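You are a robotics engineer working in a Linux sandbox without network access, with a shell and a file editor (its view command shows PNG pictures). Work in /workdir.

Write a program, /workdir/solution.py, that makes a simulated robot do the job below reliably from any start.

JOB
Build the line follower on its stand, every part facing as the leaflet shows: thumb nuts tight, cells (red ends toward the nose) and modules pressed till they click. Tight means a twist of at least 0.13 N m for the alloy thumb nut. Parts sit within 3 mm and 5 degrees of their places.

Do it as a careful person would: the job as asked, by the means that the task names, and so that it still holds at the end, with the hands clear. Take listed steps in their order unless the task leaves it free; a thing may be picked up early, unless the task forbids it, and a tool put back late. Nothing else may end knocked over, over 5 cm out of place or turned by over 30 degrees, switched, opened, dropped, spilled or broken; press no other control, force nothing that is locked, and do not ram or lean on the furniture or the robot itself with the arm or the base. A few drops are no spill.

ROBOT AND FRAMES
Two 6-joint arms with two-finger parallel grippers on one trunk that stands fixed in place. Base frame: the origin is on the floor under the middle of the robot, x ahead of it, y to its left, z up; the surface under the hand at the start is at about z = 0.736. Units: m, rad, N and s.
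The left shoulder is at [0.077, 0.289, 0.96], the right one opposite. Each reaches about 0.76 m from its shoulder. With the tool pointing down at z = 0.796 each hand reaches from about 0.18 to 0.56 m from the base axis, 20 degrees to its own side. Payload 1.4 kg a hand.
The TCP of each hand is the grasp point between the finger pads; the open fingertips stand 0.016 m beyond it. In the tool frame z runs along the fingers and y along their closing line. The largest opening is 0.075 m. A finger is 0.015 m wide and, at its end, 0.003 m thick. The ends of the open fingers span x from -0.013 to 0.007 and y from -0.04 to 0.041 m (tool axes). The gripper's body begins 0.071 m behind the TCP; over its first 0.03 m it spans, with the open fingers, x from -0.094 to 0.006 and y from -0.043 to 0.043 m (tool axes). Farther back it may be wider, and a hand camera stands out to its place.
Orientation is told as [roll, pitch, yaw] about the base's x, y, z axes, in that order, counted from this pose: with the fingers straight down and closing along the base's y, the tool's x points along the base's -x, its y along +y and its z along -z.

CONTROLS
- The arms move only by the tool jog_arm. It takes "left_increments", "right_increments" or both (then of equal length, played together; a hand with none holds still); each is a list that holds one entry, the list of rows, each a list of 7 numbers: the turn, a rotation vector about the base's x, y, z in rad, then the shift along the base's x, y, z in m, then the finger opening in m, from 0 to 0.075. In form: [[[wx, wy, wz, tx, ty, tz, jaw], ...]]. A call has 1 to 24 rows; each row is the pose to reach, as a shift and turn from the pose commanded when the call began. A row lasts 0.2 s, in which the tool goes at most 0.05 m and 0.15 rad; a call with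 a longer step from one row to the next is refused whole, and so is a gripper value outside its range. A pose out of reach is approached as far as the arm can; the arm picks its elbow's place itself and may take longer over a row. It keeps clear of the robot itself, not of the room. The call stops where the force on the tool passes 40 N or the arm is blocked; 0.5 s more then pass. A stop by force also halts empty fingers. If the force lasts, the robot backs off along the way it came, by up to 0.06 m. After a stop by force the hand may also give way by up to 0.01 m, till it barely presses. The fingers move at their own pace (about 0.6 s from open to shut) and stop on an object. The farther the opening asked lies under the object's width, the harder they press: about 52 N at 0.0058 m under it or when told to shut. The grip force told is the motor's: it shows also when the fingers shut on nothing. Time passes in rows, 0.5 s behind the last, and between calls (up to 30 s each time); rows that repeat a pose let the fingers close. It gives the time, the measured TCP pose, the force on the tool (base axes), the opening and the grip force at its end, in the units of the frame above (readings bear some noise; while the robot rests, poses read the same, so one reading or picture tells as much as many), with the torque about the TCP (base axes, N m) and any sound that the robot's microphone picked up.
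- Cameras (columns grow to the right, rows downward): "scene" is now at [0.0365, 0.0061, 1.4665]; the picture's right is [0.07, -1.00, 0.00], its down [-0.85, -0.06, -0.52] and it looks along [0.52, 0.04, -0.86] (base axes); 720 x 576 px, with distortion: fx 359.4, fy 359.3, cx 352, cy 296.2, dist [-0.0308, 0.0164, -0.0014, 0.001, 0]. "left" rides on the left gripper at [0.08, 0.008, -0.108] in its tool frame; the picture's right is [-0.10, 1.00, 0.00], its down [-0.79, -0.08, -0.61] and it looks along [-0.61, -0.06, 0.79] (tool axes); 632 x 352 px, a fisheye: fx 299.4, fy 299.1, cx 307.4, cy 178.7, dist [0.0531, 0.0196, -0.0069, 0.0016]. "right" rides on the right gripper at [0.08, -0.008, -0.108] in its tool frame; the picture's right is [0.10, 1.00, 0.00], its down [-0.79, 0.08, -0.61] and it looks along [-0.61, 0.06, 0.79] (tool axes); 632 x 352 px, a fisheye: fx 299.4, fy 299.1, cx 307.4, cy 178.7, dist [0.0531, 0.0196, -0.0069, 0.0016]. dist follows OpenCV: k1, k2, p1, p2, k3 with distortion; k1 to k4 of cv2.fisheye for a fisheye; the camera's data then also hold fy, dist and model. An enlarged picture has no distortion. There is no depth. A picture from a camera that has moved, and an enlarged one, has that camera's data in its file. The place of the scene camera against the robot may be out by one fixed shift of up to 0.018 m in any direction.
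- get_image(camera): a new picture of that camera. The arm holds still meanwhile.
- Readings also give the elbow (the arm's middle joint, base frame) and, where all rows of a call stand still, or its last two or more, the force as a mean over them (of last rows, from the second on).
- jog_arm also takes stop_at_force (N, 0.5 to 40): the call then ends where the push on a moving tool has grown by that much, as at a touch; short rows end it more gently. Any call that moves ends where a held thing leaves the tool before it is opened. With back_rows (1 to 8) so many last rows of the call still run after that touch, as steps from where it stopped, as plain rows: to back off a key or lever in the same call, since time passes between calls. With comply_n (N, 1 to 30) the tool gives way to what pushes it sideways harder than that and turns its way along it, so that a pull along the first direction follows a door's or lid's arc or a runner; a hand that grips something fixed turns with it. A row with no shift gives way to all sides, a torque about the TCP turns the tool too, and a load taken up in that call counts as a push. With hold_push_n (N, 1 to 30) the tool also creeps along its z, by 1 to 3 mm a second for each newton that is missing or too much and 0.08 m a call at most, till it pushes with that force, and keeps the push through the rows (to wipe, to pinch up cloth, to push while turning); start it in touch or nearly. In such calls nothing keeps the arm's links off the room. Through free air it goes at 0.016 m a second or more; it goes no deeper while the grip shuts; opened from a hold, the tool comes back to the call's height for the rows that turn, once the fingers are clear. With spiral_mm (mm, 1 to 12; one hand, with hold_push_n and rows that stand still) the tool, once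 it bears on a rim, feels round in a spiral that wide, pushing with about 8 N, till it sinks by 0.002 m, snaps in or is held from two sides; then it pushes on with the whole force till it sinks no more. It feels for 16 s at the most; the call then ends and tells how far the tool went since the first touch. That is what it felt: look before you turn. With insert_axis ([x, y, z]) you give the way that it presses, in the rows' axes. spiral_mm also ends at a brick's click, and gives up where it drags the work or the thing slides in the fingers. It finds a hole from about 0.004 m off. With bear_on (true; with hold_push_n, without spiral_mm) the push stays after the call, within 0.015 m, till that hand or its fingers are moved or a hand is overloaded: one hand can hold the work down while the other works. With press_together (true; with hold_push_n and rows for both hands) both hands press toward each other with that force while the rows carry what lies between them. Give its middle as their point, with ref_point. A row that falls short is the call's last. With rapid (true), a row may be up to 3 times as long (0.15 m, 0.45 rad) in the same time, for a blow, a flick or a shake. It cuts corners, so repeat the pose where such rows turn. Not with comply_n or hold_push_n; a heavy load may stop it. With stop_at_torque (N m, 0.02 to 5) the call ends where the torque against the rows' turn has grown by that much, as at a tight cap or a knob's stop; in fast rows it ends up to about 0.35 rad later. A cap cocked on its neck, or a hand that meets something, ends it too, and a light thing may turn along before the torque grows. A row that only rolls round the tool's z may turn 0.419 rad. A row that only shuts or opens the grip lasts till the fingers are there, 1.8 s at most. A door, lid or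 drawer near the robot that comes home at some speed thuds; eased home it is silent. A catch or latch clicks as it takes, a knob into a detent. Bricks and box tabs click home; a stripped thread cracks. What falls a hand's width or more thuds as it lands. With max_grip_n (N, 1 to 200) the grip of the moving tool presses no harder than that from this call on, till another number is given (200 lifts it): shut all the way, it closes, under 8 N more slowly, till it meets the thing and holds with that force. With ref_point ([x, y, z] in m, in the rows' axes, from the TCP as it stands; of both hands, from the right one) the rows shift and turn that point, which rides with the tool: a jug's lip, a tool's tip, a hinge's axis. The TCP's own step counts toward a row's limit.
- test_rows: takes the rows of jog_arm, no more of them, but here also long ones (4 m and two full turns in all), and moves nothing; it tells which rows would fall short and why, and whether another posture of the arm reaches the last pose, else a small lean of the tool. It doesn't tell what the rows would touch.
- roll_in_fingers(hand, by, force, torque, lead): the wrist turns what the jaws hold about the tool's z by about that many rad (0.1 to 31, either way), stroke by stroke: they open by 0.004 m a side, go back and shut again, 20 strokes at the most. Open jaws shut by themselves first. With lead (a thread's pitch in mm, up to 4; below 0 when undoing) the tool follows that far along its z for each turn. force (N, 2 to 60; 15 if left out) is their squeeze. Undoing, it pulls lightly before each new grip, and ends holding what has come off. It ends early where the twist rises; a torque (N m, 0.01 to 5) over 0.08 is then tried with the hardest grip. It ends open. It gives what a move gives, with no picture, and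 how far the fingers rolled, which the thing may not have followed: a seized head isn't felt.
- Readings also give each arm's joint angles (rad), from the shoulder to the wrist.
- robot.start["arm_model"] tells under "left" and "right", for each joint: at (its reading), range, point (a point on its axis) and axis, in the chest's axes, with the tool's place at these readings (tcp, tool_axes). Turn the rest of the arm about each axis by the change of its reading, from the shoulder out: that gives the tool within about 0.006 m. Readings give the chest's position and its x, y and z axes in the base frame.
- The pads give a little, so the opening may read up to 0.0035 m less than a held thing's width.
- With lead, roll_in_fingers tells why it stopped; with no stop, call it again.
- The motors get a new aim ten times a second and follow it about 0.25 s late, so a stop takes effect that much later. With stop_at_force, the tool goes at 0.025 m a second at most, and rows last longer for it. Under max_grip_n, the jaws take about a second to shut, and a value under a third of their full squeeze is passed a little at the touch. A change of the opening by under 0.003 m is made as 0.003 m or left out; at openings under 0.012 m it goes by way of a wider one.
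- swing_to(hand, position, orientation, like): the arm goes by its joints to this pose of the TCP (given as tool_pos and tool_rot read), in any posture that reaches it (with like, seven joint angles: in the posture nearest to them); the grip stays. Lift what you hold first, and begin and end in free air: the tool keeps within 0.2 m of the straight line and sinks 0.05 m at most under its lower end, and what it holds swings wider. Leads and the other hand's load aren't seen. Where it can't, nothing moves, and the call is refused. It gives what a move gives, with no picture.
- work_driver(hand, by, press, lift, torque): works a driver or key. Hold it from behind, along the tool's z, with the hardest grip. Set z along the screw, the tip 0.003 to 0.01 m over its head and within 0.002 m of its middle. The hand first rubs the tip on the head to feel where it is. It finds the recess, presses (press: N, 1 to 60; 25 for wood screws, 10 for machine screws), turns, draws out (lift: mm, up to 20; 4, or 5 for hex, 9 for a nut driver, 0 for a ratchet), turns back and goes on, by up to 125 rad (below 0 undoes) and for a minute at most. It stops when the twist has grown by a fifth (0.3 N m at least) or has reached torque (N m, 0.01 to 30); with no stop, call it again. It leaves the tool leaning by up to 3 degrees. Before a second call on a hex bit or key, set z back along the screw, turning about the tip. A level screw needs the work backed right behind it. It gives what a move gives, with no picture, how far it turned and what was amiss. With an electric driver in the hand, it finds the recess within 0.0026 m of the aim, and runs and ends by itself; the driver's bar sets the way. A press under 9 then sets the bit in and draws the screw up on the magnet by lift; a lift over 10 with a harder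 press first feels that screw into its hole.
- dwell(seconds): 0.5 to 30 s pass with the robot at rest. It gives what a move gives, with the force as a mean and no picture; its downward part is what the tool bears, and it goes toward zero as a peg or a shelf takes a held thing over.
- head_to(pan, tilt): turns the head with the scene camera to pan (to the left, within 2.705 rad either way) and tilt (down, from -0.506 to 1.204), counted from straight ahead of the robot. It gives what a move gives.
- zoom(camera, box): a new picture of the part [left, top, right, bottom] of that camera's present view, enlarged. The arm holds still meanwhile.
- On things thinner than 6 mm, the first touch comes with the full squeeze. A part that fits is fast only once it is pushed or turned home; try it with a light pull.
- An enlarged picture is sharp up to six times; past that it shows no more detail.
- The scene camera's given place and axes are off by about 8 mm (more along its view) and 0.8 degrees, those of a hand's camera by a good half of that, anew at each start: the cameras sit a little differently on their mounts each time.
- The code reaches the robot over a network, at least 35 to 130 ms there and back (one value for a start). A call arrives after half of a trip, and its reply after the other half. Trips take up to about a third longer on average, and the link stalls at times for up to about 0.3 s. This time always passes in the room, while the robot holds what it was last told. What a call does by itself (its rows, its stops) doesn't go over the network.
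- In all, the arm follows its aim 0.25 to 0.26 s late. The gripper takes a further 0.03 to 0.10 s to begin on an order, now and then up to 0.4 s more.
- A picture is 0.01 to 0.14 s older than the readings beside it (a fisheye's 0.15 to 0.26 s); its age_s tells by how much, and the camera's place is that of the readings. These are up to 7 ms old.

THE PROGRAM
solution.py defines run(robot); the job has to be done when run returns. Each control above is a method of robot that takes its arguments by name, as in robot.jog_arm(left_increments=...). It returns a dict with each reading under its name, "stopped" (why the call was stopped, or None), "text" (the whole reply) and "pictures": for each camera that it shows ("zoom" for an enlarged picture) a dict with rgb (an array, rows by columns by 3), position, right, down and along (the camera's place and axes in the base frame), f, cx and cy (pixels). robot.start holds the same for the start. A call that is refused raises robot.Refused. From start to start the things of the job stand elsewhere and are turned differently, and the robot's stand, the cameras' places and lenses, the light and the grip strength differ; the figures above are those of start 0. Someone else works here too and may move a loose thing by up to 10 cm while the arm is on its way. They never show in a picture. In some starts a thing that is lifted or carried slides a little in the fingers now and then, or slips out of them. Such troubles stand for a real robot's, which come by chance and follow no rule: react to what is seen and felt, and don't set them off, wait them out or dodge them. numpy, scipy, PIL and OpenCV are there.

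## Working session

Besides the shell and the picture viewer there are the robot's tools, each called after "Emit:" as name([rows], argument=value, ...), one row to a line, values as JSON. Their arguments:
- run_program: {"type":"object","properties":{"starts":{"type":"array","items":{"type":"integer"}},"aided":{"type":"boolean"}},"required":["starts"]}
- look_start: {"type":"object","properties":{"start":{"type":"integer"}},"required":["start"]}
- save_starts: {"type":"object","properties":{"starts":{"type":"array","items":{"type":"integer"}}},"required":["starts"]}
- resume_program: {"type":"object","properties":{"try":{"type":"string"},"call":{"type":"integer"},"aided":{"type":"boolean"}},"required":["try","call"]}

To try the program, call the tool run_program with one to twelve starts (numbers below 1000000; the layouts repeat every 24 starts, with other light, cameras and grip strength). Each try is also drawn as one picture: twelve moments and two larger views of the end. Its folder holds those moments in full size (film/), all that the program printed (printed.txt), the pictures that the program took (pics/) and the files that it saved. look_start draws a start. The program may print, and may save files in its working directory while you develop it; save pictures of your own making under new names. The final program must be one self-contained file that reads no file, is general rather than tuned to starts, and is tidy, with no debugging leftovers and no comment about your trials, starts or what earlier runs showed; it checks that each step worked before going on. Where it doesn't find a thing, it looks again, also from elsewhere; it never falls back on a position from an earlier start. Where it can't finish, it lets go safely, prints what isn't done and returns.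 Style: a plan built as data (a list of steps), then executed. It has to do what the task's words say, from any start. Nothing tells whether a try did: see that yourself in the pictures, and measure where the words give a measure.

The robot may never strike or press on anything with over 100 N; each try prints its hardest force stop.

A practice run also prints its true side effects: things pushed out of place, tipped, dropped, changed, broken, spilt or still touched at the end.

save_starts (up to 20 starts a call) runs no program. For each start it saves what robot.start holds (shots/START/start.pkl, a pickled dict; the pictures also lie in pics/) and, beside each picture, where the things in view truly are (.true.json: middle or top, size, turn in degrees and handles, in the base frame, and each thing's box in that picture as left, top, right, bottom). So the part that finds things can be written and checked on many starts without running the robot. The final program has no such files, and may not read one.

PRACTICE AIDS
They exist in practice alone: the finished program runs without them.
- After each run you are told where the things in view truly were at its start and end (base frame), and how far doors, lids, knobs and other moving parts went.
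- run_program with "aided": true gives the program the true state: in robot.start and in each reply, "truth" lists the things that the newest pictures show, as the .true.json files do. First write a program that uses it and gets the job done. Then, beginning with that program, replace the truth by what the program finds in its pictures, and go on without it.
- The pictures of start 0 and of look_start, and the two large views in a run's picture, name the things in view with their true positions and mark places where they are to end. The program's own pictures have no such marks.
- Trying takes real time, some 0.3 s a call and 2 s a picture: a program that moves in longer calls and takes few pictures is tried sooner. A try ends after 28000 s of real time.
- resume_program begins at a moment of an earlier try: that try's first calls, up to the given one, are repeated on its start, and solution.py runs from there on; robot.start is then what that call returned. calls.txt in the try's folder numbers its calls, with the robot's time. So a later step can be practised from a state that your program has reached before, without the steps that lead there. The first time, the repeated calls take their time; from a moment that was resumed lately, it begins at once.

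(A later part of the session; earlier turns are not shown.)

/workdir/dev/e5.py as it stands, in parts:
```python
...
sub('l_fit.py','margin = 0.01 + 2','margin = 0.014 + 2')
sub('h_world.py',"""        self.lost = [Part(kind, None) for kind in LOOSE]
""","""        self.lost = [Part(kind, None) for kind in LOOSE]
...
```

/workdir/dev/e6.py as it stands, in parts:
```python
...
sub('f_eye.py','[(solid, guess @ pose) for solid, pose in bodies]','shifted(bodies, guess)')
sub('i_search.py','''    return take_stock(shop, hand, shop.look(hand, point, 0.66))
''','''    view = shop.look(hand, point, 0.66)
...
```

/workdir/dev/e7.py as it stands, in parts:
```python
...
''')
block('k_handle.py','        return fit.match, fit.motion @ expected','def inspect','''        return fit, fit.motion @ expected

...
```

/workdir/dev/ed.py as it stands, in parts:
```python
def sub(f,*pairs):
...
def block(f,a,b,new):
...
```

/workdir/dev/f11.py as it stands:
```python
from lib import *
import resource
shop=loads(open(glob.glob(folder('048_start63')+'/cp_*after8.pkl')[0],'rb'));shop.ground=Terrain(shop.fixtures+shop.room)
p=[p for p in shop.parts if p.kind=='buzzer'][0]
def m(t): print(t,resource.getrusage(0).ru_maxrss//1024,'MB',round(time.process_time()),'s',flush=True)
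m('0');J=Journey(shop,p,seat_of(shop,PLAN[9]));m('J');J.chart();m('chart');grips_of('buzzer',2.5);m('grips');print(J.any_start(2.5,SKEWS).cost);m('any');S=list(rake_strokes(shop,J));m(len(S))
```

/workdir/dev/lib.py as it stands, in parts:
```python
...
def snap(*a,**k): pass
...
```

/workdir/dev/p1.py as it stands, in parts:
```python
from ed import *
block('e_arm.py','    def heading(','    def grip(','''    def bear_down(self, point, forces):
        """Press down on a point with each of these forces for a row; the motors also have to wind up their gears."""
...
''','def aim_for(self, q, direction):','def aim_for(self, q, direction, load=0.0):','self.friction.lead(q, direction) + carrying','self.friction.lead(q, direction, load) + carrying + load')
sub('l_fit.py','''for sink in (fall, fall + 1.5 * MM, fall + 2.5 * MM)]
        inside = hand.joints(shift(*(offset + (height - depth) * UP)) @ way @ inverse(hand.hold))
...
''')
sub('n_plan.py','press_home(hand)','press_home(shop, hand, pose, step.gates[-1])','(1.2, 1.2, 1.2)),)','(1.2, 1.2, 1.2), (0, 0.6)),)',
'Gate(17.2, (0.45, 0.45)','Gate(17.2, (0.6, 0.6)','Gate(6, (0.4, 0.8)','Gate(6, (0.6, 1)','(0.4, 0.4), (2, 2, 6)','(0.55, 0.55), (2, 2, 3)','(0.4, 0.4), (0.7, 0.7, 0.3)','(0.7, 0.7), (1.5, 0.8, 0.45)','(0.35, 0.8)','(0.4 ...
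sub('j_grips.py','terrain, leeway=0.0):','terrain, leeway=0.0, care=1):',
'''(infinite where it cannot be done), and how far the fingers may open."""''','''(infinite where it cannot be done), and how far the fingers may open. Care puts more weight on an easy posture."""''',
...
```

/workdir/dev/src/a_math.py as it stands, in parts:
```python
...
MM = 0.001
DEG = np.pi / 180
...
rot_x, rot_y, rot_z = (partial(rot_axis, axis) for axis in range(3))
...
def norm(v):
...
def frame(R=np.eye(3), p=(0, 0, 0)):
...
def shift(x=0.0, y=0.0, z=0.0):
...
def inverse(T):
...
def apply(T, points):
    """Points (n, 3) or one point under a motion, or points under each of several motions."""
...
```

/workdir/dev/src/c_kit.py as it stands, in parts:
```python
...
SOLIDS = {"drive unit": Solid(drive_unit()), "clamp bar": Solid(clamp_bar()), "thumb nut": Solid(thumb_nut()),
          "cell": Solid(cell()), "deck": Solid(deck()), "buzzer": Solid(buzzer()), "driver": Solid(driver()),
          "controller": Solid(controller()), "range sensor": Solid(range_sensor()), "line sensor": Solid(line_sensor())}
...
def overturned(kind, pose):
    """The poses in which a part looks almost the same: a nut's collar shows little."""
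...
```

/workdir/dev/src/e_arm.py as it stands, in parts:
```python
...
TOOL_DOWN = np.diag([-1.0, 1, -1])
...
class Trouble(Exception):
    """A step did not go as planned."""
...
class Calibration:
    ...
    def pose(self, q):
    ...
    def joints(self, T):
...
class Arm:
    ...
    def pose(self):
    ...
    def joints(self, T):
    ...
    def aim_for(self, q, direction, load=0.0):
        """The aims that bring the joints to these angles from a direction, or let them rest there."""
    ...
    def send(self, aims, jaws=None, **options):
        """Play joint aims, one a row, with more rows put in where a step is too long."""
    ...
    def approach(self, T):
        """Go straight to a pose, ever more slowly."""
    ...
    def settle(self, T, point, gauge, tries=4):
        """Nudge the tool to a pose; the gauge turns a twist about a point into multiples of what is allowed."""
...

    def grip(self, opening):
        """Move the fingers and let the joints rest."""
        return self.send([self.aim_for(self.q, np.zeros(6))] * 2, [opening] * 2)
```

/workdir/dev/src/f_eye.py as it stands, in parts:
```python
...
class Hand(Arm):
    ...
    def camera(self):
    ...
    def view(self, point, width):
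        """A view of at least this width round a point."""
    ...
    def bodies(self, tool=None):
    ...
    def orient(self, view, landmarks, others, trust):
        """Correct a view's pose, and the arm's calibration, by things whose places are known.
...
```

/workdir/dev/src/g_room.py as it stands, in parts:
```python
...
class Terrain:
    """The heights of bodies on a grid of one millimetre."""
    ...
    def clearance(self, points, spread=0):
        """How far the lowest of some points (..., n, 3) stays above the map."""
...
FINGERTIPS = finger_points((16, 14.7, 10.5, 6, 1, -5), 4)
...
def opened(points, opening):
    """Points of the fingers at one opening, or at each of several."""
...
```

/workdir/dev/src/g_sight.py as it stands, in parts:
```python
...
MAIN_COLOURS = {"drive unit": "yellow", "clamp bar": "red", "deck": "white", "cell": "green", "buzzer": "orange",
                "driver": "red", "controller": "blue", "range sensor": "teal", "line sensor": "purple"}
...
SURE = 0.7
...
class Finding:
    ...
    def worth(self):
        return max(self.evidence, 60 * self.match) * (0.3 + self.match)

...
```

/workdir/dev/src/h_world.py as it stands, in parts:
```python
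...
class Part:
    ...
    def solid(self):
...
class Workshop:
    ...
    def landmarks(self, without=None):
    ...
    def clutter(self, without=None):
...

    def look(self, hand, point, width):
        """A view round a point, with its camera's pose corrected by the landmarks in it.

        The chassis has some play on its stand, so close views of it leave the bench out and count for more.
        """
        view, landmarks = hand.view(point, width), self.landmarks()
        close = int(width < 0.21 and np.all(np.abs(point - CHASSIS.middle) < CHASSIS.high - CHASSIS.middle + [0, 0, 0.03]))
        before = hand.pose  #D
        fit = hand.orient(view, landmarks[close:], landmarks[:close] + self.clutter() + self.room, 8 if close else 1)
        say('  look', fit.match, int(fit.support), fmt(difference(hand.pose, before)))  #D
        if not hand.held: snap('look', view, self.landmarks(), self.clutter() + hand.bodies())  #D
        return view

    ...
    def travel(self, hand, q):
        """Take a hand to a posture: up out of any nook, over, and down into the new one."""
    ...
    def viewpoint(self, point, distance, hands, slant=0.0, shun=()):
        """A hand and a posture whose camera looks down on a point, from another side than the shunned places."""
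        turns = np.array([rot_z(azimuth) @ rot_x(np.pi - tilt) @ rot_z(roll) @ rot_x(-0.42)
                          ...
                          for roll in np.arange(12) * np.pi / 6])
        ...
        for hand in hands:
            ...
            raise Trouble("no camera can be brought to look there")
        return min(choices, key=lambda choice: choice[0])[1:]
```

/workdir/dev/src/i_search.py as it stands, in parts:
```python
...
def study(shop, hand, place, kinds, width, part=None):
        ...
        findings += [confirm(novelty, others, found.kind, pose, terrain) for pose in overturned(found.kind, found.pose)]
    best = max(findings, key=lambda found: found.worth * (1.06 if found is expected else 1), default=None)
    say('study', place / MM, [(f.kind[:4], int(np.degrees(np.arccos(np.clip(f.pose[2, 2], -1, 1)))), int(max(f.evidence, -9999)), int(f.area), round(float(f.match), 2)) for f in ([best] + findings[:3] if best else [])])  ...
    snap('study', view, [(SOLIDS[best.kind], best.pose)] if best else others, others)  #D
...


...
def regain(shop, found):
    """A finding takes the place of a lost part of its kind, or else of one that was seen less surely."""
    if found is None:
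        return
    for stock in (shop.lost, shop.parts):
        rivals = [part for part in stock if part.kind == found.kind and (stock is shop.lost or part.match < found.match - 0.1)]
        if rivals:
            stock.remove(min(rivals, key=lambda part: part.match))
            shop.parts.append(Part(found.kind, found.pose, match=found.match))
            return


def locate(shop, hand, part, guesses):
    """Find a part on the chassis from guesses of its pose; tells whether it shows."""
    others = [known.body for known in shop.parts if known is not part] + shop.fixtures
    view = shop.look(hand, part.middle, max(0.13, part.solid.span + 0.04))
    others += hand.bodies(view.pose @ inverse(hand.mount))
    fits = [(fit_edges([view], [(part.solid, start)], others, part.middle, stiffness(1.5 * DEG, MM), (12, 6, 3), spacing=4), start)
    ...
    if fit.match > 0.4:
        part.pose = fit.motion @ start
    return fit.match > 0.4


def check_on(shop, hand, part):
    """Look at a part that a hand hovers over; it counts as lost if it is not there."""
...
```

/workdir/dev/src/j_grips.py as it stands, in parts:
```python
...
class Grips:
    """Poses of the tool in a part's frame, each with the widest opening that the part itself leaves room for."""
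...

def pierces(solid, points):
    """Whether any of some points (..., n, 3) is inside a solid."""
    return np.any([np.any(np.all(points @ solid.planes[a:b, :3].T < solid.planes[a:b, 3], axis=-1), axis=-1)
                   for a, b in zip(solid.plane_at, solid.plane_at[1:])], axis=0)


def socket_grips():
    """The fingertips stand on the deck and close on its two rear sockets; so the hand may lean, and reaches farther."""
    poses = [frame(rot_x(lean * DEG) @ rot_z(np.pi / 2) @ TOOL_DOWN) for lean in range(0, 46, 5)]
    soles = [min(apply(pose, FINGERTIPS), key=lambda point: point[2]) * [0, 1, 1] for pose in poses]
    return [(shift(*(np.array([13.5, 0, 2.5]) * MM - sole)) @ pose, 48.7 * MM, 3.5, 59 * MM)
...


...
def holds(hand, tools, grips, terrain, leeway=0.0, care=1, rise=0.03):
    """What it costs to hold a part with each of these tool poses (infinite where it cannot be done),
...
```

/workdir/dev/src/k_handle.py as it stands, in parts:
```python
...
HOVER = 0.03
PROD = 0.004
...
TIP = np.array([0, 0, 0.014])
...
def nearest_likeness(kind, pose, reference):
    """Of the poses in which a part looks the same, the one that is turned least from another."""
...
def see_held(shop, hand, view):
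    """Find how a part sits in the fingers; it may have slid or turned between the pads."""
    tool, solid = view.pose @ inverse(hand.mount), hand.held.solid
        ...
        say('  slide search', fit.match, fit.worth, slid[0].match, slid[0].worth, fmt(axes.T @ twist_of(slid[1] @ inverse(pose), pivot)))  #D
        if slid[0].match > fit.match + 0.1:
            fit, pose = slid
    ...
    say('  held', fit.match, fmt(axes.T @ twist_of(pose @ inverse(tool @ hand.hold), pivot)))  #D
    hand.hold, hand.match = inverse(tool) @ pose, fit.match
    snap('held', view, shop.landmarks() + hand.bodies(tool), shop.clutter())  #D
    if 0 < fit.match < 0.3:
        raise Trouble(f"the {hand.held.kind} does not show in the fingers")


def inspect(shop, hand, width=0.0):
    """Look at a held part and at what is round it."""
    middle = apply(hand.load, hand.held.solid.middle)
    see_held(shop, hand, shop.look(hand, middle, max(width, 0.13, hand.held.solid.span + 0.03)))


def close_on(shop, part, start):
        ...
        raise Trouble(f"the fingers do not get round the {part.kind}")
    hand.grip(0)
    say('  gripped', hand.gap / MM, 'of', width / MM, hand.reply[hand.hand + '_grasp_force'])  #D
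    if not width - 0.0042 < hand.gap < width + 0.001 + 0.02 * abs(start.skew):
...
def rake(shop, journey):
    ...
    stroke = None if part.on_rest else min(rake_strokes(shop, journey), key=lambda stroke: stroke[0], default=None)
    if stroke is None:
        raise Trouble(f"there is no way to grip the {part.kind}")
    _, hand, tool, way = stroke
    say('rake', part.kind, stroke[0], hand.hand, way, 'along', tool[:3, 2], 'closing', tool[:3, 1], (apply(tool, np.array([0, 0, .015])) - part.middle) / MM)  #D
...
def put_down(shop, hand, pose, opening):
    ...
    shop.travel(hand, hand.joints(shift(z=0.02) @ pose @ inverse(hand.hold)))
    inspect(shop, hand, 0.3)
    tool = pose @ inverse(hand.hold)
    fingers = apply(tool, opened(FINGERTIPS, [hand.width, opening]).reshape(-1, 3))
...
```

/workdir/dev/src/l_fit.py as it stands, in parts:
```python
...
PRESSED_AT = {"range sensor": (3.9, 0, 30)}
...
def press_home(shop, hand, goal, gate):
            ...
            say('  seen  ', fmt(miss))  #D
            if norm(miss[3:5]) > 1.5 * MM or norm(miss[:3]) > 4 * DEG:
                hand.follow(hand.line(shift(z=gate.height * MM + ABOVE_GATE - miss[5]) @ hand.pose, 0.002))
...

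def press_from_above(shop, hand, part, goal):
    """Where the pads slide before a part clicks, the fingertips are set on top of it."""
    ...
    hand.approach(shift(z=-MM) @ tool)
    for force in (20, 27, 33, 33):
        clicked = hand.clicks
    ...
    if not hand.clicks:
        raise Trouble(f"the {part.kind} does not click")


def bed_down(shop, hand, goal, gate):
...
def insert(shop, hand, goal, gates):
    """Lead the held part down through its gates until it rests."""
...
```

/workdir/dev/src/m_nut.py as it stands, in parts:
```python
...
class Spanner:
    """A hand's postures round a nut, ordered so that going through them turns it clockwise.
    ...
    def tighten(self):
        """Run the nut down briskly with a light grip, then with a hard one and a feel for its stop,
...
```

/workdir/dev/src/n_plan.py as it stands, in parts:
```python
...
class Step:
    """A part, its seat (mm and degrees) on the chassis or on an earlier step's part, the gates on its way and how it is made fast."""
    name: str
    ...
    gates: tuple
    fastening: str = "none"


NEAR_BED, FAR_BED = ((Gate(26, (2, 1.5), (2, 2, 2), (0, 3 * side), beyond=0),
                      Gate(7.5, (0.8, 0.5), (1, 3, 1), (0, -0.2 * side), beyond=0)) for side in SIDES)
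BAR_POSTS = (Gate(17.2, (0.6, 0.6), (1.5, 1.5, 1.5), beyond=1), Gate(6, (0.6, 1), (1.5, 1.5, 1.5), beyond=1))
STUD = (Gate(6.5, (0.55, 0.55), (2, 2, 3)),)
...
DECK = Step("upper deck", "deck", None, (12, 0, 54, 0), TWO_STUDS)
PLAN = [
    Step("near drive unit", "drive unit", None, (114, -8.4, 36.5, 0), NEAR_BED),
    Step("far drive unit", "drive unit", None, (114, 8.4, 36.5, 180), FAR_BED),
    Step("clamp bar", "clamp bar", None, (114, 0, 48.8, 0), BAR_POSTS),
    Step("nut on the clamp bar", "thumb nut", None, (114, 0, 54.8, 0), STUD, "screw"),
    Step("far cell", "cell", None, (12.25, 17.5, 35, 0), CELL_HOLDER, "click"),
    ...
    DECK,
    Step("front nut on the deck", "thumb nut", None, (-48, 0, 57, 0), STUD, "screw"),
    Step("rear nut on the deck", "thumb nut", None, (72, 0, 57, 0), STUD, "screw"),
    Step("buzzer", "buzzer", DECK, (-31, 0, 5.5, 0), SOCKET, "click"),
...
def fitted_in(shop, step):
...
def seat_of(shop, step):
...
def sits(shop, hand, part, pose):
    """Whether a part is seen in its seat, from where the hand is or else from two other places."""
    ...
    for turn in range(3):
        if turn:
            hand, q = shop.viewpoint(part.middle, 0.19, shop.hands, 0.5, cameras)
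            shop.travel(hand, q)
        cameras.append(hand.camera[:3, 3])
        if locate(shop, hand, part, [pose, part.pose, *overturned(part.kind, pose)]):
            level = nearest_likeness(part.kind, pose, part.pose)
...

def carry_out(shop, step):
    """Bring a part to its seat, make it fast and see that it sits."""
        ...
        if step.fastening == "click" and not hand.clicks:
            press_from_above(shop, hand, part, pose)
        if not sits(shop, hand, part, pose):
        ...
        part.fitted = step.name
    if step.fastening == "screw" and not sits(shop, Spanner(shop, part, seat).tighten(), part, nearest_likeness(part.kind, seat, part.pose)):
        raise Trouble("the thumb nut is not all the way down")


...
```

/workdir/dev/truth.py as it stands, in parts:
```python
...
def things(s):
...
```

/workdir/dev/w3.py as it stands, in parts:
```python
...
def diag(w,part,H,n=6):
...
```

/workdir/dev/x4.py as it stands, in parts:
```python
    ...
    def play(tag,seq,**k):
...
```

View /workdir/pics/m1.png

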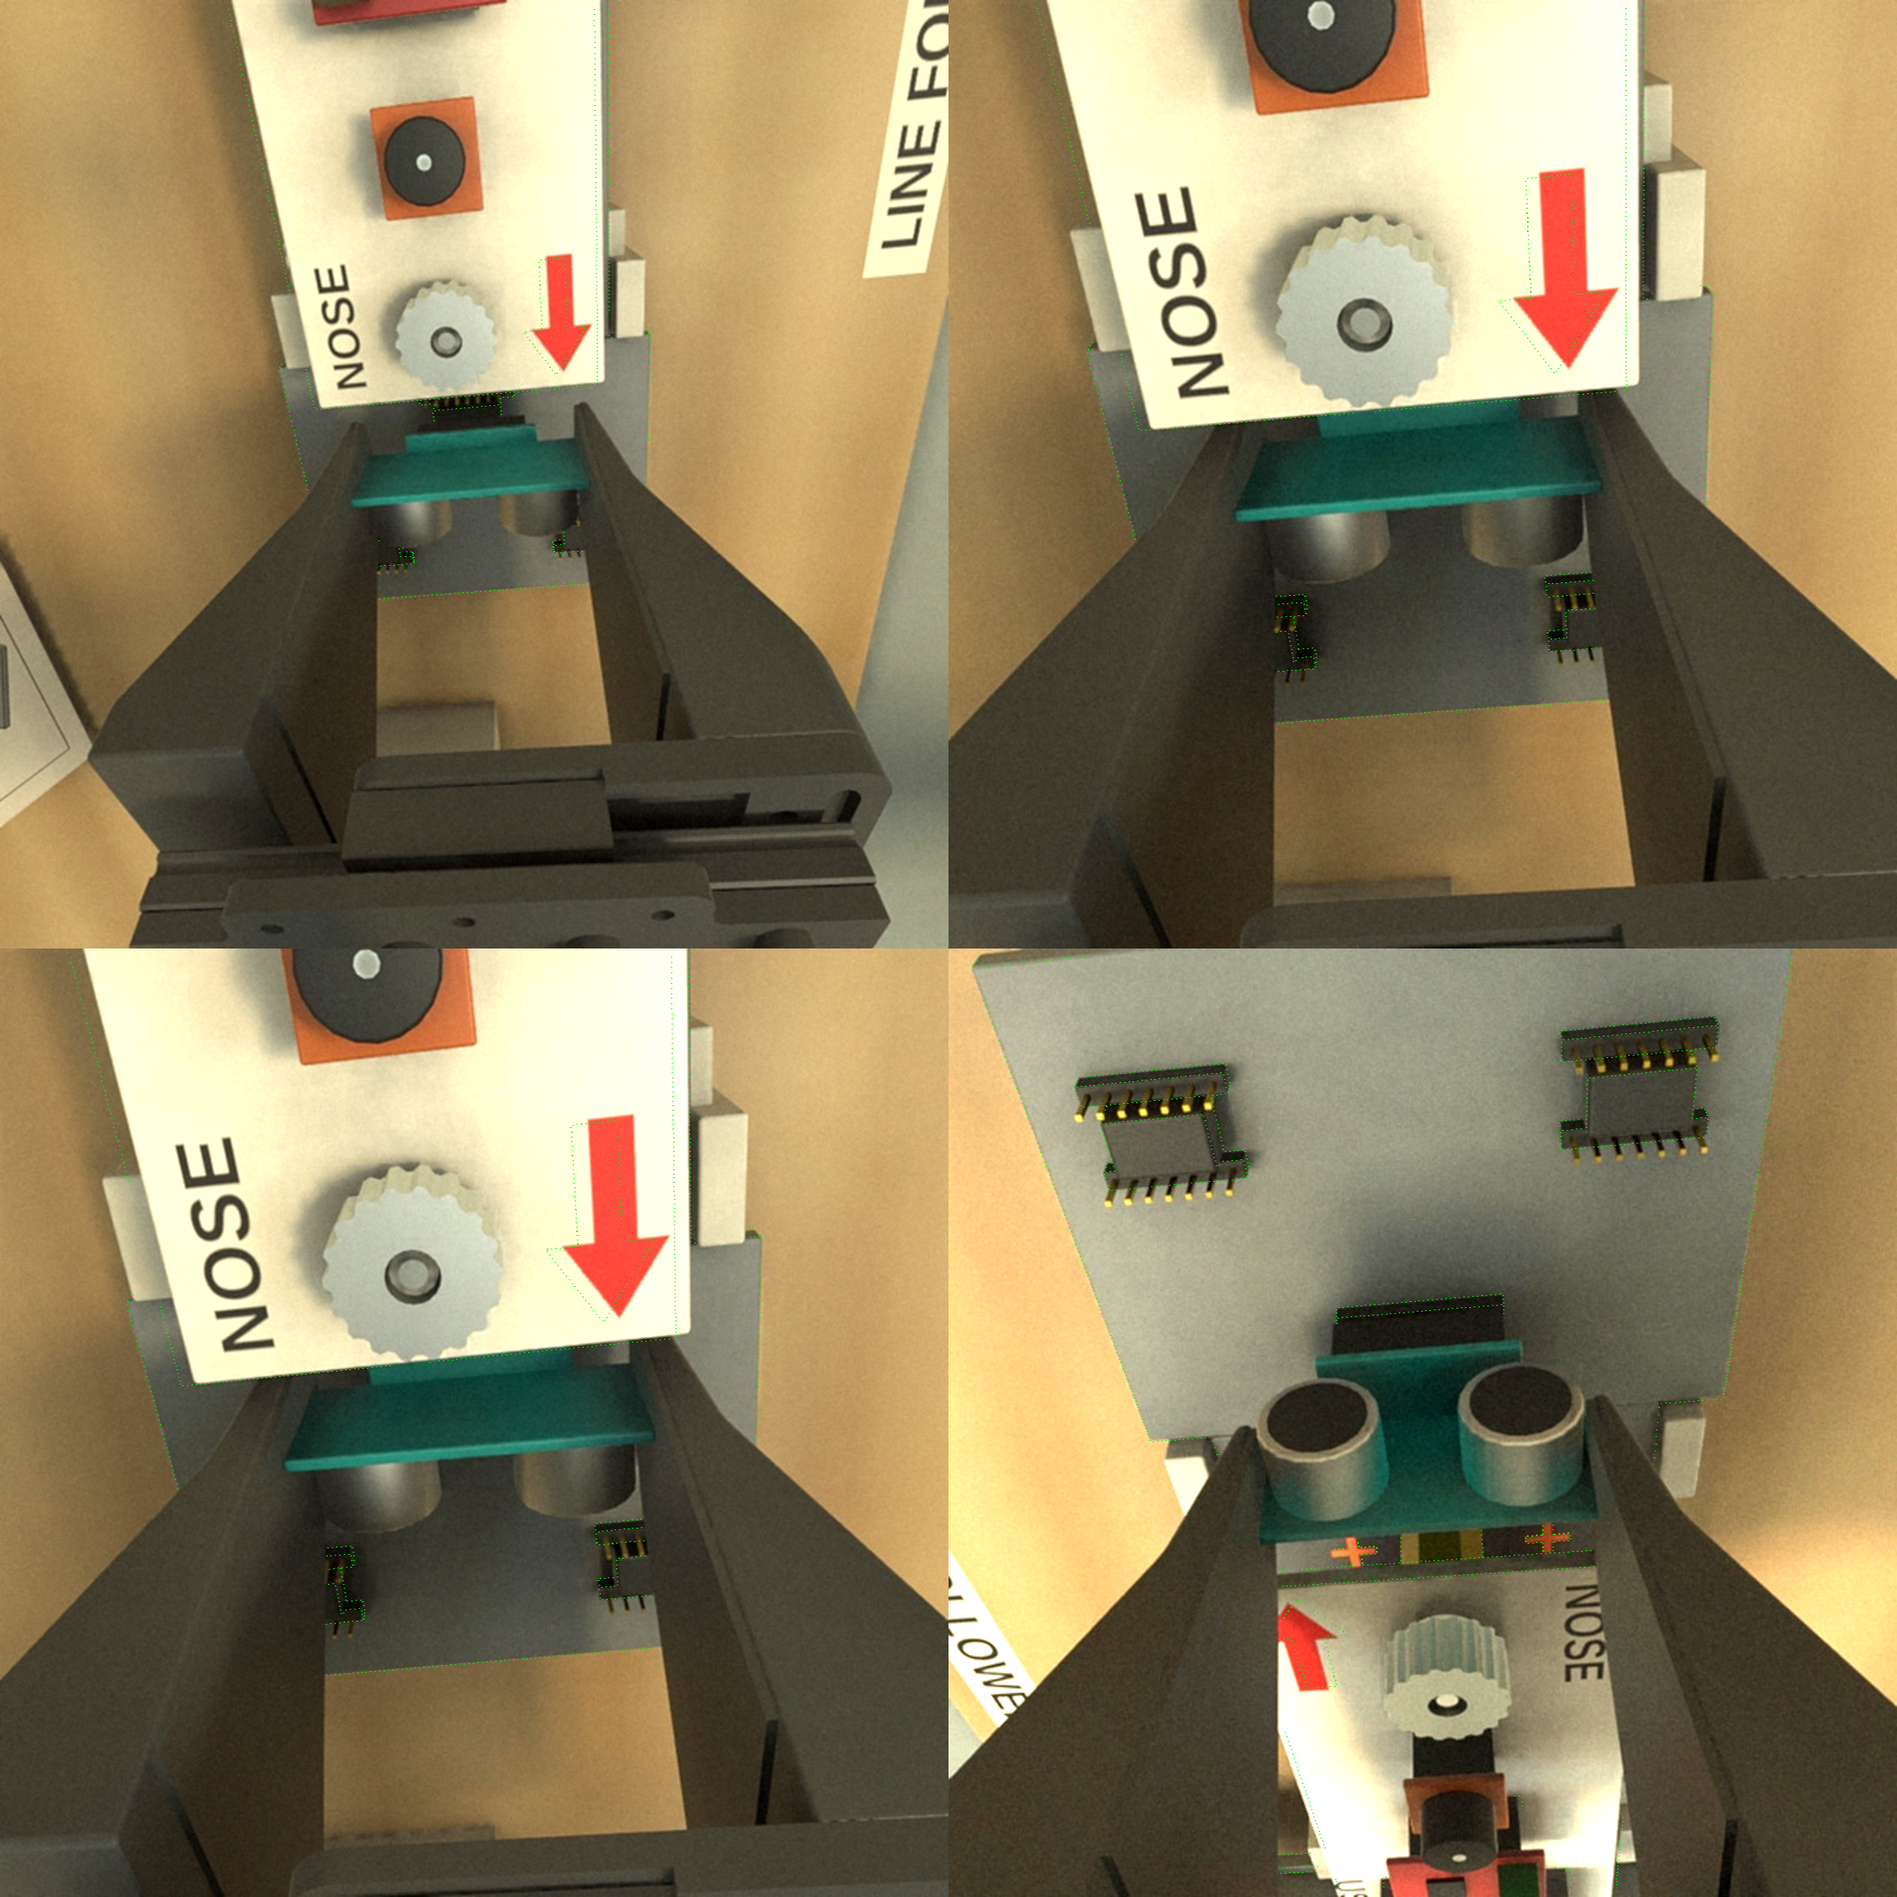

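```bash
cd /workdir/dev; cat src/m_nut.py; grep -n "def overturned" -A8 src/*.py; grep -n "class Terrain" -A48 src/g_room.py
```

```text
# ----------------------------------------------------------------------------
# Screwing a thumb nut down
# ----------------------------------------------------------------------------

PITCH = 0.8 * MM
THREAD = 6 * PITCH
TIGHT = 0.15
WRIST_DRAG = 0.07
PUSH = 1.5
LIGHT_SQUEEZE, SQUEEZE = 0.0032, 0.008
STEADY_ELBOW = -0.83


class Spanner:
    """A hand's postures round a nut, ordered so that going through them turns it clockwise.

    A slight lean is best, as the wrist can then make the strokes while the arm stays nearly still.
    """

    STEP = 2 * np.pi / len(SYMMETRIES["thumb nut"])
    CENTRED = np.diag(1 / np.r_[np.radians([2, 2, 8]), 2.2 * MM, 2.2 * MM, 2.2 * MM])

    def __init__(self, shop, nut, seat):
        self.shop, self.nut, self.seat = shop, nut, seat
        grips, terrain, choices = grips_of(nut.kind, 5), shop.terrain(nut), []
        for hand in shop.hands:
            costs, openings = holds(hand, tools_at(nut.kind, seat, grips), grips, terrain, rise=THREAD)
            for k in np.flatnonzero(np.isfinite(costs).sum(0) > 3):
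                q = hand.calibration.rough_joints(seat @ SYMMETRIES[nut.kind] @ grips.poses[k])
                usable = np.isfinite(costs[:, k]) & (q[:, 2] > STEADY_ELBOW)
                for possible, run in itertools.groupby(np.argsort(q[:, 5]), usable.__getitem__):
                    run = list(run)
                    if possible and len(run) > 3:
                        cost = ((60 + 100 * np.ptp(q[run, :3], axis=0).sum()) / (len(run) - 1) + 2 * grips.costs[k]
                                + costs[run, k].mean() + (hand is not shop.working))
                        choices.append((cost, hand, SYMMETRIES[nut.kind][run[0]] @ grips.poses[k], grips.widths[k],
                                        openings[run, k].min(), q[run]))
        if not choices:
            raise Trouble("there is no room to turn the thumb nut")
        _, self.hand, self.grip, self.width, opening, q = min(choices, key=lambda choice: choice[0])
        self.open, self.shut = min(opening, self.width + 0.012), self.width - LIGHT_SQUEEZE
        self.last, self.middle = len(q) - 1, np.argmin(np.abs(q[:, 5]))
        self.at, self.pace = self.middle, min(1.45, 0.17 / np.abs(np.diff(q[:, :5], axis=0)).max())
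        self.q = q  #D
        say('spanner', self.hand.hand, len(q), self.middle, 'pace', self.pace, 'along', self.grip[:3, 2], 'tip', apply(self.grip, np.array([0, 0, .016])) / MM, self.open / MM)  #D

    def tool(self, place):
        return shift(z=self.nut.thread) @ self.seat @ frame(rot_z(-place * self.STEP)) @ self.grip

    def sweep(self, end, pace, push=0.0):
        """Aims that lead from the present place of the stroke to another, with a gentle start and finish."""
        hand, rows = self.hand, np.arange(1, int(abs(end - self.at) / pace + 1.2 * pace) + 2)
        speeds = np.minimum(pace, 0.5 * np.minimum(rows, rows[::-1]))
        places = self.at + (end - self.at) * np.cumsum(speeds) / speeds.sum()
        start, *path = (hand.joints(self.tool(place)) for place in (self.at, *places))
        wrench = np.r_[0, 0, 0, -push * UP]
        return [aim + hand.loaded(q, self.nut.middle, wrench) for aim, q in zip(hand.aims_along(start, path)[0], [*path, path[-1]])]

    def note_place(self):
        turn = self.hand.pose[:3, :3] @ self.tool(self.last / 2)[:3, :3].T
        self.at = self.last / 2 - rot_vector(turn)[2] / self.STEP

    def go_back(self, start):
        """Ease off, open, go back and see that the fingers stand round the nut."""
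        hand, back = self.hand, self.sweep(start, self.pace)
        rest = hand.aim_for(hand.q, np.zeros(6))
        if hand.send([rest, rest, *back], [hand.jaw] + [self.open] * (len(back) + 1), rapid=True)["stopped"]:
            raise Trouble("the hand is held up at the thumb nut")
        self.off = fmt(difference(hand.pose, self.tool(start)))[3:]  #D
        hand.settle(self.tool(start), self.nut.middle, self.CENTRED, 3)
        self.note_place()

    def turn(self, end, pace, **options):
        """Shut the fingers and turn the nut; tells whether the turn was stopped."""
        hand, start = self.hand, self.at
        shutting = [hand.aim_for(hand.q, np.zeros(6))] if hand.jaw != self.shut else []
        aims = shutting + self.sweep(end, pace, PUSH)
        stopped = hand.send(aims, [self.shut] * len(aims), **options)["stopped"]
        self.note_place()
        say('  stroke', self.off, start, self.at, self.nut.thread / MM, 'gap', hand.gap / MM, hand.reply[hand.hand + '_grasp_force'], 'twist', hand.twist, fmt(difference(hand.pose, self.tool(self.at)))[[0, 1, 3, 4, 5]])  #D
        if hand.gap < max(self.shut + 0.0008, self.width - 0.005):
            raise Trouble("the fingers have lost the thumb nut")
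        self.nut.thread = max(0.0, self.nut.thread - (self.at - start) * self.STEP / (2 * np.pi) * PITCH)
        return stopped

    def resists(self):
        """With a new grip, where the wrist reads truest, try short turns: a tight nut holds the hand back."""
        self.go_back(max(0, min(self.middle, self.last - 1)))
        twists = []
        for step in (0.3, 0.3, 0.3):
            self.turn(self.at + step, 0.5)
            twists.append(self.hand.twist - WRIST_DRAG)
        self.hand.grip(self.shut)
        return max(twists) > TIGHT

    def tighten(self):
        """Run the nut down briskly with a light grip, then with a hard one and a feel for its stop,
        until it has twice withstood the twist of a tight one."""
        hand, nut = self.hand, self.nut
        hand.jaw = self.open
        self.shop.travel(hand, hand.joints(shift(z=0.018) @ self.tool(self.at)))
        if not locate(self.shop, hand, nut, [shift(z=nut.thread) @ self.seat]):
            lose(self.shop, nut)
            raise Trouble("the thumb nut is not on its stud")
        hand.approach(self.tool(self.at))
        while nut.thread > 0.2 * PITCH:
            self.go_back(0)
            self.turn(min(self.last, (nut.thread / PITCH - 0.08) * 2 * np.pi / self.STEP), self.pace, rapid=True)
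        self.shut = self.width - SQUEEZE
        for _ in range(int(7 * 2 * np.pi / self.STEP / self.last)):
            self.go_back(0)
            stopped = self.turn(self.last, 0.5, stop_at_torque=0.16)
            if (stopped or hand.twist > TIGHT + WRIST_DRAG) and self.resists() and self.resists():
                hand.grip(self.open)
                withdraw(hand)
                return hand
        raise Trouble("the thumb nut does not get tight")
src/c_kit.py:160:def overturned(kind, pose):
src/c_kit.py-161-    """The poses in which a part looks almost the same: a nut's collar shows little."""
src/c_kit.py-162-    return [pose @ frame(rot_x(np.pi), (0, 0, 0.012))] if kind == "thumb nut" else []
src/c_kit.py-163-
src/c_kit.py-164-
src/c_kit.py-165-@cache
src/c_kit.py-166-def stances(kind):
src/c_kit.py-167-    """The turns in which a part can lie on a flat top, each with whether it lies there firmly."""
src/c_kit.py-168-    solid = SOLIDS[kind]
10:class Terrain:
11-    """The heights of bodies on a grid of one millimetre."""
12-
13-    CORNER, CELLS = np.array([-0.7, -0.6]), np.array([1400, 1050])
14-
15-    def __init__(self, bodies, ground=None):
16-        heights = np.full(self.CELLS, TABLE, np.float32) if ground is None else ground.widened(0).copy()
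17-        for solid, pose in bodies:
18-            cells = (apply(pose, solid.corners)[:, :2] - self.CORNER) / MM
19-            normals = solid.planes[:, :3] @ pose[:3, :3].T + [0, 0, 1e-9]
20-            offsets = solid.planes[:, 3] + normals @ pose[:3, 3] + 0.3 * MM * np.hypot(*normals.T[:2])
21-            for k in range(len(solid.pieces)):
22-                own = cells[solid.corner_at[k]:solid.corner_at[k + 1]]
23-                low, high = (np.clip(end, 0, self.CELLS).astype(int) for end in (own.min(0), own.max(0) + 2))
24-                x, y = np.ogrid[low[0]:high[0], low[1]:high[1]]
25-                x, y, top, bottom = x * MM + self.CORNER[0], y * MM + self.CORNER[1], np.inf, -np.inf
26-                for face in range(solid.plane_at[k], solid.plane_at[k + 1]):
27-                    level = (offsets[face] - normals[face, 0] * x - normals[face, 1] * y) / normals[face, 2]
28-                    if normals[face, 2] > 0:
29-                        top = np.minimum(top, level)
30-                    else:
31-                        bottom = np.maximum(bottom, level)
32-                patch = heights[low[0]:high[0], low[1]:high[1]]
33-                patch[:] = np.maximum(patch, np.where(top >= bottom, top, TABLE))
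34-        self.maps = {0: heights}
35-
36-    def widened(self, spread):
37-        """The map with every body grown sideways by so many millimetres."""
38-        if spread not in self.maps:
39-            shape = cv2.MORPH_ELLIPSE if 1 < spread < 8 else cv2.MORPH_RECT
40-            self.maps[spread] = cv2.dilate(self.maps[0], cv2.getStructuringElement(shape, (2 * spread + 1,) * 2))
41-        return self.maps[spread]
42-
43-    def height(self, points, spread=0):
44-        x, y = (np.clip((points[..., k] - self.CORNER[k]) / MM + 0.5, 0, self.CELLS[k] - 1).astype(int) for k in (0, 1))
45-        return self.widened(spread)[x, y]
46-
47-    def clearance(self, points, spread=0):
48-        """How far the lowest of some points (..., n, 3) stays above the map."""
49-        return np.min(points[..., 2] - self.height(points, spread), axis=-1)
50-
51-
52-def finger_points(levels, across):
53-    """Points on the inner and the outer face of both fingers when they are shut."""
54-    sections = np.array(FINGER[::-1])
55-    points = []
56-    for z in levels:
57-        x0, x1, y0, y1 = (np.interp(z, sections[:, 0], sections[:, k]) for k in range(1, 5))
58-        points += [(x, side * max(y, 0.01), z) for x in np.linspace(x0, x1, across) for y in (y0, y1) for side in SIDES]
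```

```bash
cd /workdir/dev; ls -lt src | head -4; cp -r src /tmp/src_c12; cat > /tmp/e1.py <<'E'
import sys; sys.path.insert(0,'/workdir/dev')
from ed import *
# 1 memory
block('j_grips.py','def pierces(','def socket_grips','''def pierces(solid, points):
    """Whether any of some points (..., n, 3) is inside a solid."""
    near = np.all((points > solid.low) & (points < solid.high), axis=-1)
    inside, suspects = np.zeros_like(near), points[near]
    for a, b in zip(solid.plane_at, solid.plane_at[1:]):
        inside[near] |= np.all(suspects @ solid.planes[a:b, :3].T < solid.planes[a:b, 3], axis=1)
    return inside.any(-1)


''')
# 3 grip in two stages
sub('e_arm.py','''    def grip(self, opening):
        """Move the fingers and let the joints rest."""
        return self.send([self.aim_for(self.q, np.zeros(6))] * 2, [opening] * 2)''','''    def grip(self, *openings):
        """Move the fingers to each of some openings in turn, and let the joints rest."""
        jaws = [openings[0], *openings]
        return self.send([self.aim_for(self.q, np.zeros(6))] * len(jaws), jaws)''')
sub('k_handle.py','    hand.grip(0)\n','    hand.grip(max(width - 0.005, 0), 0)\n',
'''    hand.hold, hand.match = inverse(tool) @ pose, fit.match
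    snap('held', view, shop.landmarks() + hand.bodies(tool), shop.clutter())  #D
    if 0 < fit.match < 0.3:
        raise Trouble(f"the {hand.held.kind} does not show in the fingers")


def inspect(shop, hand, width=0.0):
    """Look at a held part and at what is round it."""
    middle = apply(hand.load, hand.held.solid.middle)
    see_held(shop, hand, shop.look(hand, middle, max(width, 0.13, hand.held.solid.span + 0.03)))
''','''    if fit.match > 0.3:
        hand.hold, hand.match = inverse(tool) @ pose, fit.match
    snap('held', view, shop.landmarks() + hand.bodies(tool), shop.clutter())  #D
    return not 0 < fit.match <= 0.3


def view_of_held(shop, hand, width=0.0):
    return shop.look(hand, apply(hand.load, hand.held.solid.middle), max(width, 0.13, hand.held.solid.span + 0.03))


def inspect(shop, hand, width=0.0):
    """Look at a held part and at what is round it, and once more closely if it does not show."""
    if not any(see_held(shop, hand, view_of_held(shop, hand, size)) for size in (width, 0)):
        raise Trouble(f"the {hand.held.kind} does not show in the fingers")
''',
'''    """Find how a part sits in the fingers; it may have slid or turned between the pads."""''',
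'''    """Find how a part sits in the fingers, where it may have slid or turned; false if it ought to show and does not."""''',
'''        if slid[0].match > fit.match + 0.1:''','''        if slid[0].match > max(0.3, fit.match + 0.1):''',
'''    inspect(shop, hand, 0.3)
''','''    if not see_held(shop, hand, view_of_held(shop, hand, 0.3)):
        see_held(shop, hand, view_of_held(shop, hand))
''',
'''    if stroke is None:
        raise Trouble(f"there is no way to grip the {part.kind}")''','''    if stroke is None:
        check_on(shop, shop.go_and_see(part.middle, 0.4, [hand.camera[:3, 3] for hand in shop.hands]), part)
        raise Trouble(f"there is no way to grip the {part.kind}")''')
sub('h_world.py','''    def look(self, hand, point, width):''','''    def look(self, hand, point, width, without=None):''',
'''hand.view(point, width), self.landmarks()
''','''hand.view(point, width), self.landmarks(without)
''',
'''        fit = hand.orient(view, landmarks[close:], landmarks[:close] + self.clutter() + self.room, 8 if close else 1)''',
'''        others = landmarks[:close] + self.clutter(without) + self.room + ([without.body] if without else [])
        fit = hand.orient(view, landmarks[close:], others, 8 if close else 1)''',
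'''        return min(choices, key=lambda choice: choice[0])[1:]
''','''        return min(choices, key=lambda choice: choice[0])[1:]

    def go_and_see(self, point, slant, shun=()):
        """Bring a camera close over a point; gives its hand."""
        hand, q = self.viewpoint(point, 0.19, self.hands, slant, shun)
        self.travel(hand, q)
        return hand
''')
sub('i_search.py','''    best = max(findings, key=lambda found: found.worth * (1.06 if found is expected else 1), default=None)
''','''    certain = {found.kind for found in findings if found.sound and found.match > SURE}
    findings = [found for found in findings if found.sound or found.kind not in certain]
    best = max(findings, key=lambda found: found.worth * (1.06 if found is expected else 1), default=None)
''',
'''    """A finding takes the place of a lost part of its kind, or else of one that was seen less surely."""
    if found is None:
        return
    for stock in (shop.lost, shop.parts):
        rivals = [part for part in stock if part.kind == found.kind and (stock is shop.lost or part.match < found.match - 0.1)]
        if rivals:
            stock.remove(min(rivals, key=lambda part: part.match))
''','''    """A finding takes the place of a lost part of its kind, or else of one that was seen less surely.

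    Only a part that has gone astray can lie on top of other things.
    """
    if found is None:
        return
    on_bench = apply(found.pose, SOLIDS[found.kind].corners)[:, 2].min() < 0.006
    missing = [part for part in shop.lost if part.kind == found.kind and (on_bench or part.pose is not None)]
    doubtful = [part for part in shop.parts if part.kind == found.kind and on_bench and part.match < found.match - 0.1]
    for stock, rivals in ((shop.lost, missing), (shop.parts, doubtful)):
        if rivals:
            stock.remove(min(rivals, key=lambda part: part.match))
''',
'''def locate(shop, hand, part, guesses):
    """Find a part on the chassis from guesses of its pose; tells whether it shows."""
''','''def locate(shop, hand, part, guesses, seat=None):
    """Find a part on the chassis from guesses of its pose; tells whether it shows.

    One view tells little of its distance, so if it seems to be below its seat, it is in truth that much nearer.
    """
''',
'''max(0.13, part.solid.span + 0.04))
''','''max(0.13, part.solid.span + 0.04), part)
''',
'''        part.pose = fit.motion @ start
    return''','''        part.pose = fit.motion @ start
        sight = part.middle - view.pose[:3, 3]
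        sunk = 0.0 if seat is None else max(0.0, (apply(seat, part.solid.middle) - part.middle)[2])
        part.pose = shift(*sunk * sight / sight[2]) @ part.pose
    return''')
sub('g_sight.py','''        return max(self.evidence, 60 * self.match) * (0.3 + self.match)''','''        """Where colours tell, one good outline counts as much as another."""
        return max(self.evidence, 60 * self.match) * (0.3 + min(self.match, 0.8 if self.kind in MAIN_COLOURS else 1))''')
sub('n_plan.py','''    """A part, its seat (mm and degrees) on the chassis or on an earlier step's part, the gates on its way and how it is made fast."""''',
'''    """A part, its seat (mm and degrees) on the chassis or on an earlier step's part, the gates on its way,
    how it is made fast, and the earlier steps whose parts it clamps."""''',
'''    fastening: str = "none"
''','''    fastening: str = "none"
    clamps: tuple = ()
''',
'''PLAN = [
    Step("near drive unit", "drive unit", None, (114, -8.4, 36.5, 0), NEAR_BED),
    Step("far drive unit", "drive unit", None, (114, 8.4, 36.5, 180), FAR_BED),
    Step("clamp bar", "clamp bar", None, (114, 0, 48.8, 0), BAR_POSTS),
    Step("nut on the clamp bar", "thumb nut", None, (114, 0, 54.8, 0), STUD, "screw"),''','''DRIVE = (
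    Step("near drive unit", "drive unit", None, (114, -8.4, 36.5, 0), NEAR_BED),
    Step("far drive unit", "drive unit", None, (114, 8.4, 36.5, 180), FAR_BED),
    Step("clamp bar", "clamp bar", None, (114, 0, 48.8, 0), BAR_POSTS),
)
PLAN = [
    *DRIVE,
    Step("nut on the clamp bar", "thumb nut", None, (114, 0, 54.8, 0), STUD, "screw", DRIVE),''',
'(-48, 0, 57, 0), STUD, "screw")','(-48, 0, 57, 0), STUD, "screw", (DECK,))',
'(72, 0, 57, 0), STUD, "screw")','(72, 0, 57, 0), STUD, "screw", (DECK,))',
'''        if turn:
            hand, q = shop.viewpoint(part.middle, 0.19, shop.hands, 0.5, cameras)
            shop.travel(hand, q)
''','''        hand = shop.go_and_see(part.middle, 0.5, cameras) if turn else hand
''',
'*overturned(part.kind, pose)]):','*overturned(part.kind, pose)], pose):',
'''def carry_out(''','''def screw_down(shop, step, nut, seat):
    """Tighten a nut, and see anew how the clamped parts sit, as they may have shifted within their play."""
    hand = Spanner(shop, nut, seat).tighten()
    if not sits(shop, hand, nut, nearest_likeness(nut.kind, seat, nut.pose)):
        raise Trouble("the thumb nut is not all the way down")
    hand = shop.go_and_see(np.mean([fitted_in(shop, clamped).middle for clamped in step.clamps], axis=0), 0)
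    for clamped in step.clamps:
        part = fitted_in(shop, clamped)
        if not sits(shop, shop.working, part, nearest_likeness(part.kind, seat_of(shop, clamped), part.pose)):
            print(f"The {clamped.name} is clamped, but is not seen to sit right.")


def carry_out(''',
'''    if step.fastening == "screw" and not sits(shop, Spanner(shop, part, seat).tighten(), part, nearest_likeness(part.kind, seat, part.pose)):
        raise Trouble("the thumb nut is not all the way down")
''','''    if step.fastening == "screw":
        screw_down(shop, step, part, seat)
''')
sub('n_plan.py','    hand = shop.go_and_see(np.mean(','    shop.go_and_see(np.mean(')
block('l_fit.py','def press_from_above','    for force in (20, 27','''def prodding_pose(shop, part, point):
    """The hand and the pose, as upright as may be, in which the fingertips stand on a point of a part."""
    azimuths = (0, np.pi) if part.kind in PRESSED_AT else np.arange(12) * np.pi / 6
    turns = np.array([rot_z(azimuth) @ rot_y(lean * DEG) @ rot_x(cant * DEG) @ TOOL_DOWN
                      for azimuth in azimuths for lean in range(-30, 31, 10) for cant in (-12, 0, 12)])
    tools, terrain = frame(turns, point - turns @ TIP), shop.terrain(part)
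    grips = Grips(tools, *np.outer([PROD, 0, PROD], np.ones(len(tools))))
    costs = {hand: holds(hand, tools[None], grips, terrain, care=12)[0][0] + 20 * tools[:, 2, 1] ** 2 + (hand is not shop.working)
             for hand in shop.hands}
    hand = min(costs, key=lambda hand: costs[hand].min())
    if not np.isfinite(costs[hand].min()):
        raise Trouble(f"the {part.kind} cannot be pressed from above")
    return hand, tools[costs[hand].argmin()]


def press_from_above(shop, part, goal):
    """Where the pads slide before a part clicks, the fingertips are set on top of it; gives the hand that did it."""
    spot = np.array(PRESSED_AT.get(part.kind, (0, 0, 10))) * MM
    hand, tool = prodding_pose(shop, part, apply(goal, spot))
    hand.jaw, hand.clicks = PROD, 0
    shop.travel(hand, hand.joints(shift(z=HOVER + 0.01) @ tool))
    guesses = [shift(z=height * MM) @ goal for height in (2, 7)]
    if not locate(shop, hand, part, guesses, goal) or norm((part.middle - apply(goal, part.solid.middle))[:2]) > 3 * MM:
        raise Trouble(f"the {part.kind} does not lie in the mouth of its seat")
    point = apply(part.pose, spot)
    tool = shift(*(point - apply(tool, TIP))) @ tool
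    tool = shift(z=-Terrain([part.body]).clearance(apply(tool, opened(FINGERTIPS, PROD)))) @ tool
    hand.approach(shift(z=3 * MM) @ tool)
    hand.settle(shift(z=3 * MM) @ tool, point, np.diag(1 / np.r_[0.05, 0.05, 0.05, MM, MM, 2 * MM]))
    hand.approach(shift(z=-MM) @ tool)
''')
sub('l_fit.py','''        raise Trouble(f"the {part.kind} does not click")
''','''        raise Trouble(f"the {part.kind} does not click")
    return hand
''','if norm(miss[3:5]) > 1.5 * MM or','if norm(miss[3:5]) > 1.1 * MM or')
sub('n_plan.py','            press_from_above(shop, hand, part, pose)','            hand = press_from_above(shop, part, pose)')
E
python /tmp/e1.py && python f11.py; cat z4.py z5.py
```

```text
total 172
-rw-r--r-- 1 agent agent  9797 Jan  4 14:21 k_handle.py
-rw-r--r-- 1 agent agent  3225 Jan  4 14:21 a_math.py
-rw-r--r-- 1 agent agent  8872 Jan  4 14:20 n_plan.py
0 124 MB 1 s
J 216 MB 1 s
chart 216 MB 9 s
grips 629 MB 11 s
inf
any 629 MB 11 s
29 629 MB 19 s
def experiment(robot):
    shop = begin(robot)
    globals()['press_home'] = lambda *a: None
    do_steps(shop, [i for i, step in enumerate(PLAN) if not fitted_in(shop, step)])
def experiment(robot):
    shop = begin(robot)
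    if shop.true is not None and (0.08 < shop.true[1, 3] < 0.1 or 0.163 < shop.true[1, 3] < 0.175): globals()['press_home'] = lambda *a: None
    do_steps(shop, [i for i, step in enumerate(PLAN) if not fitted_in(shop, step)])
```

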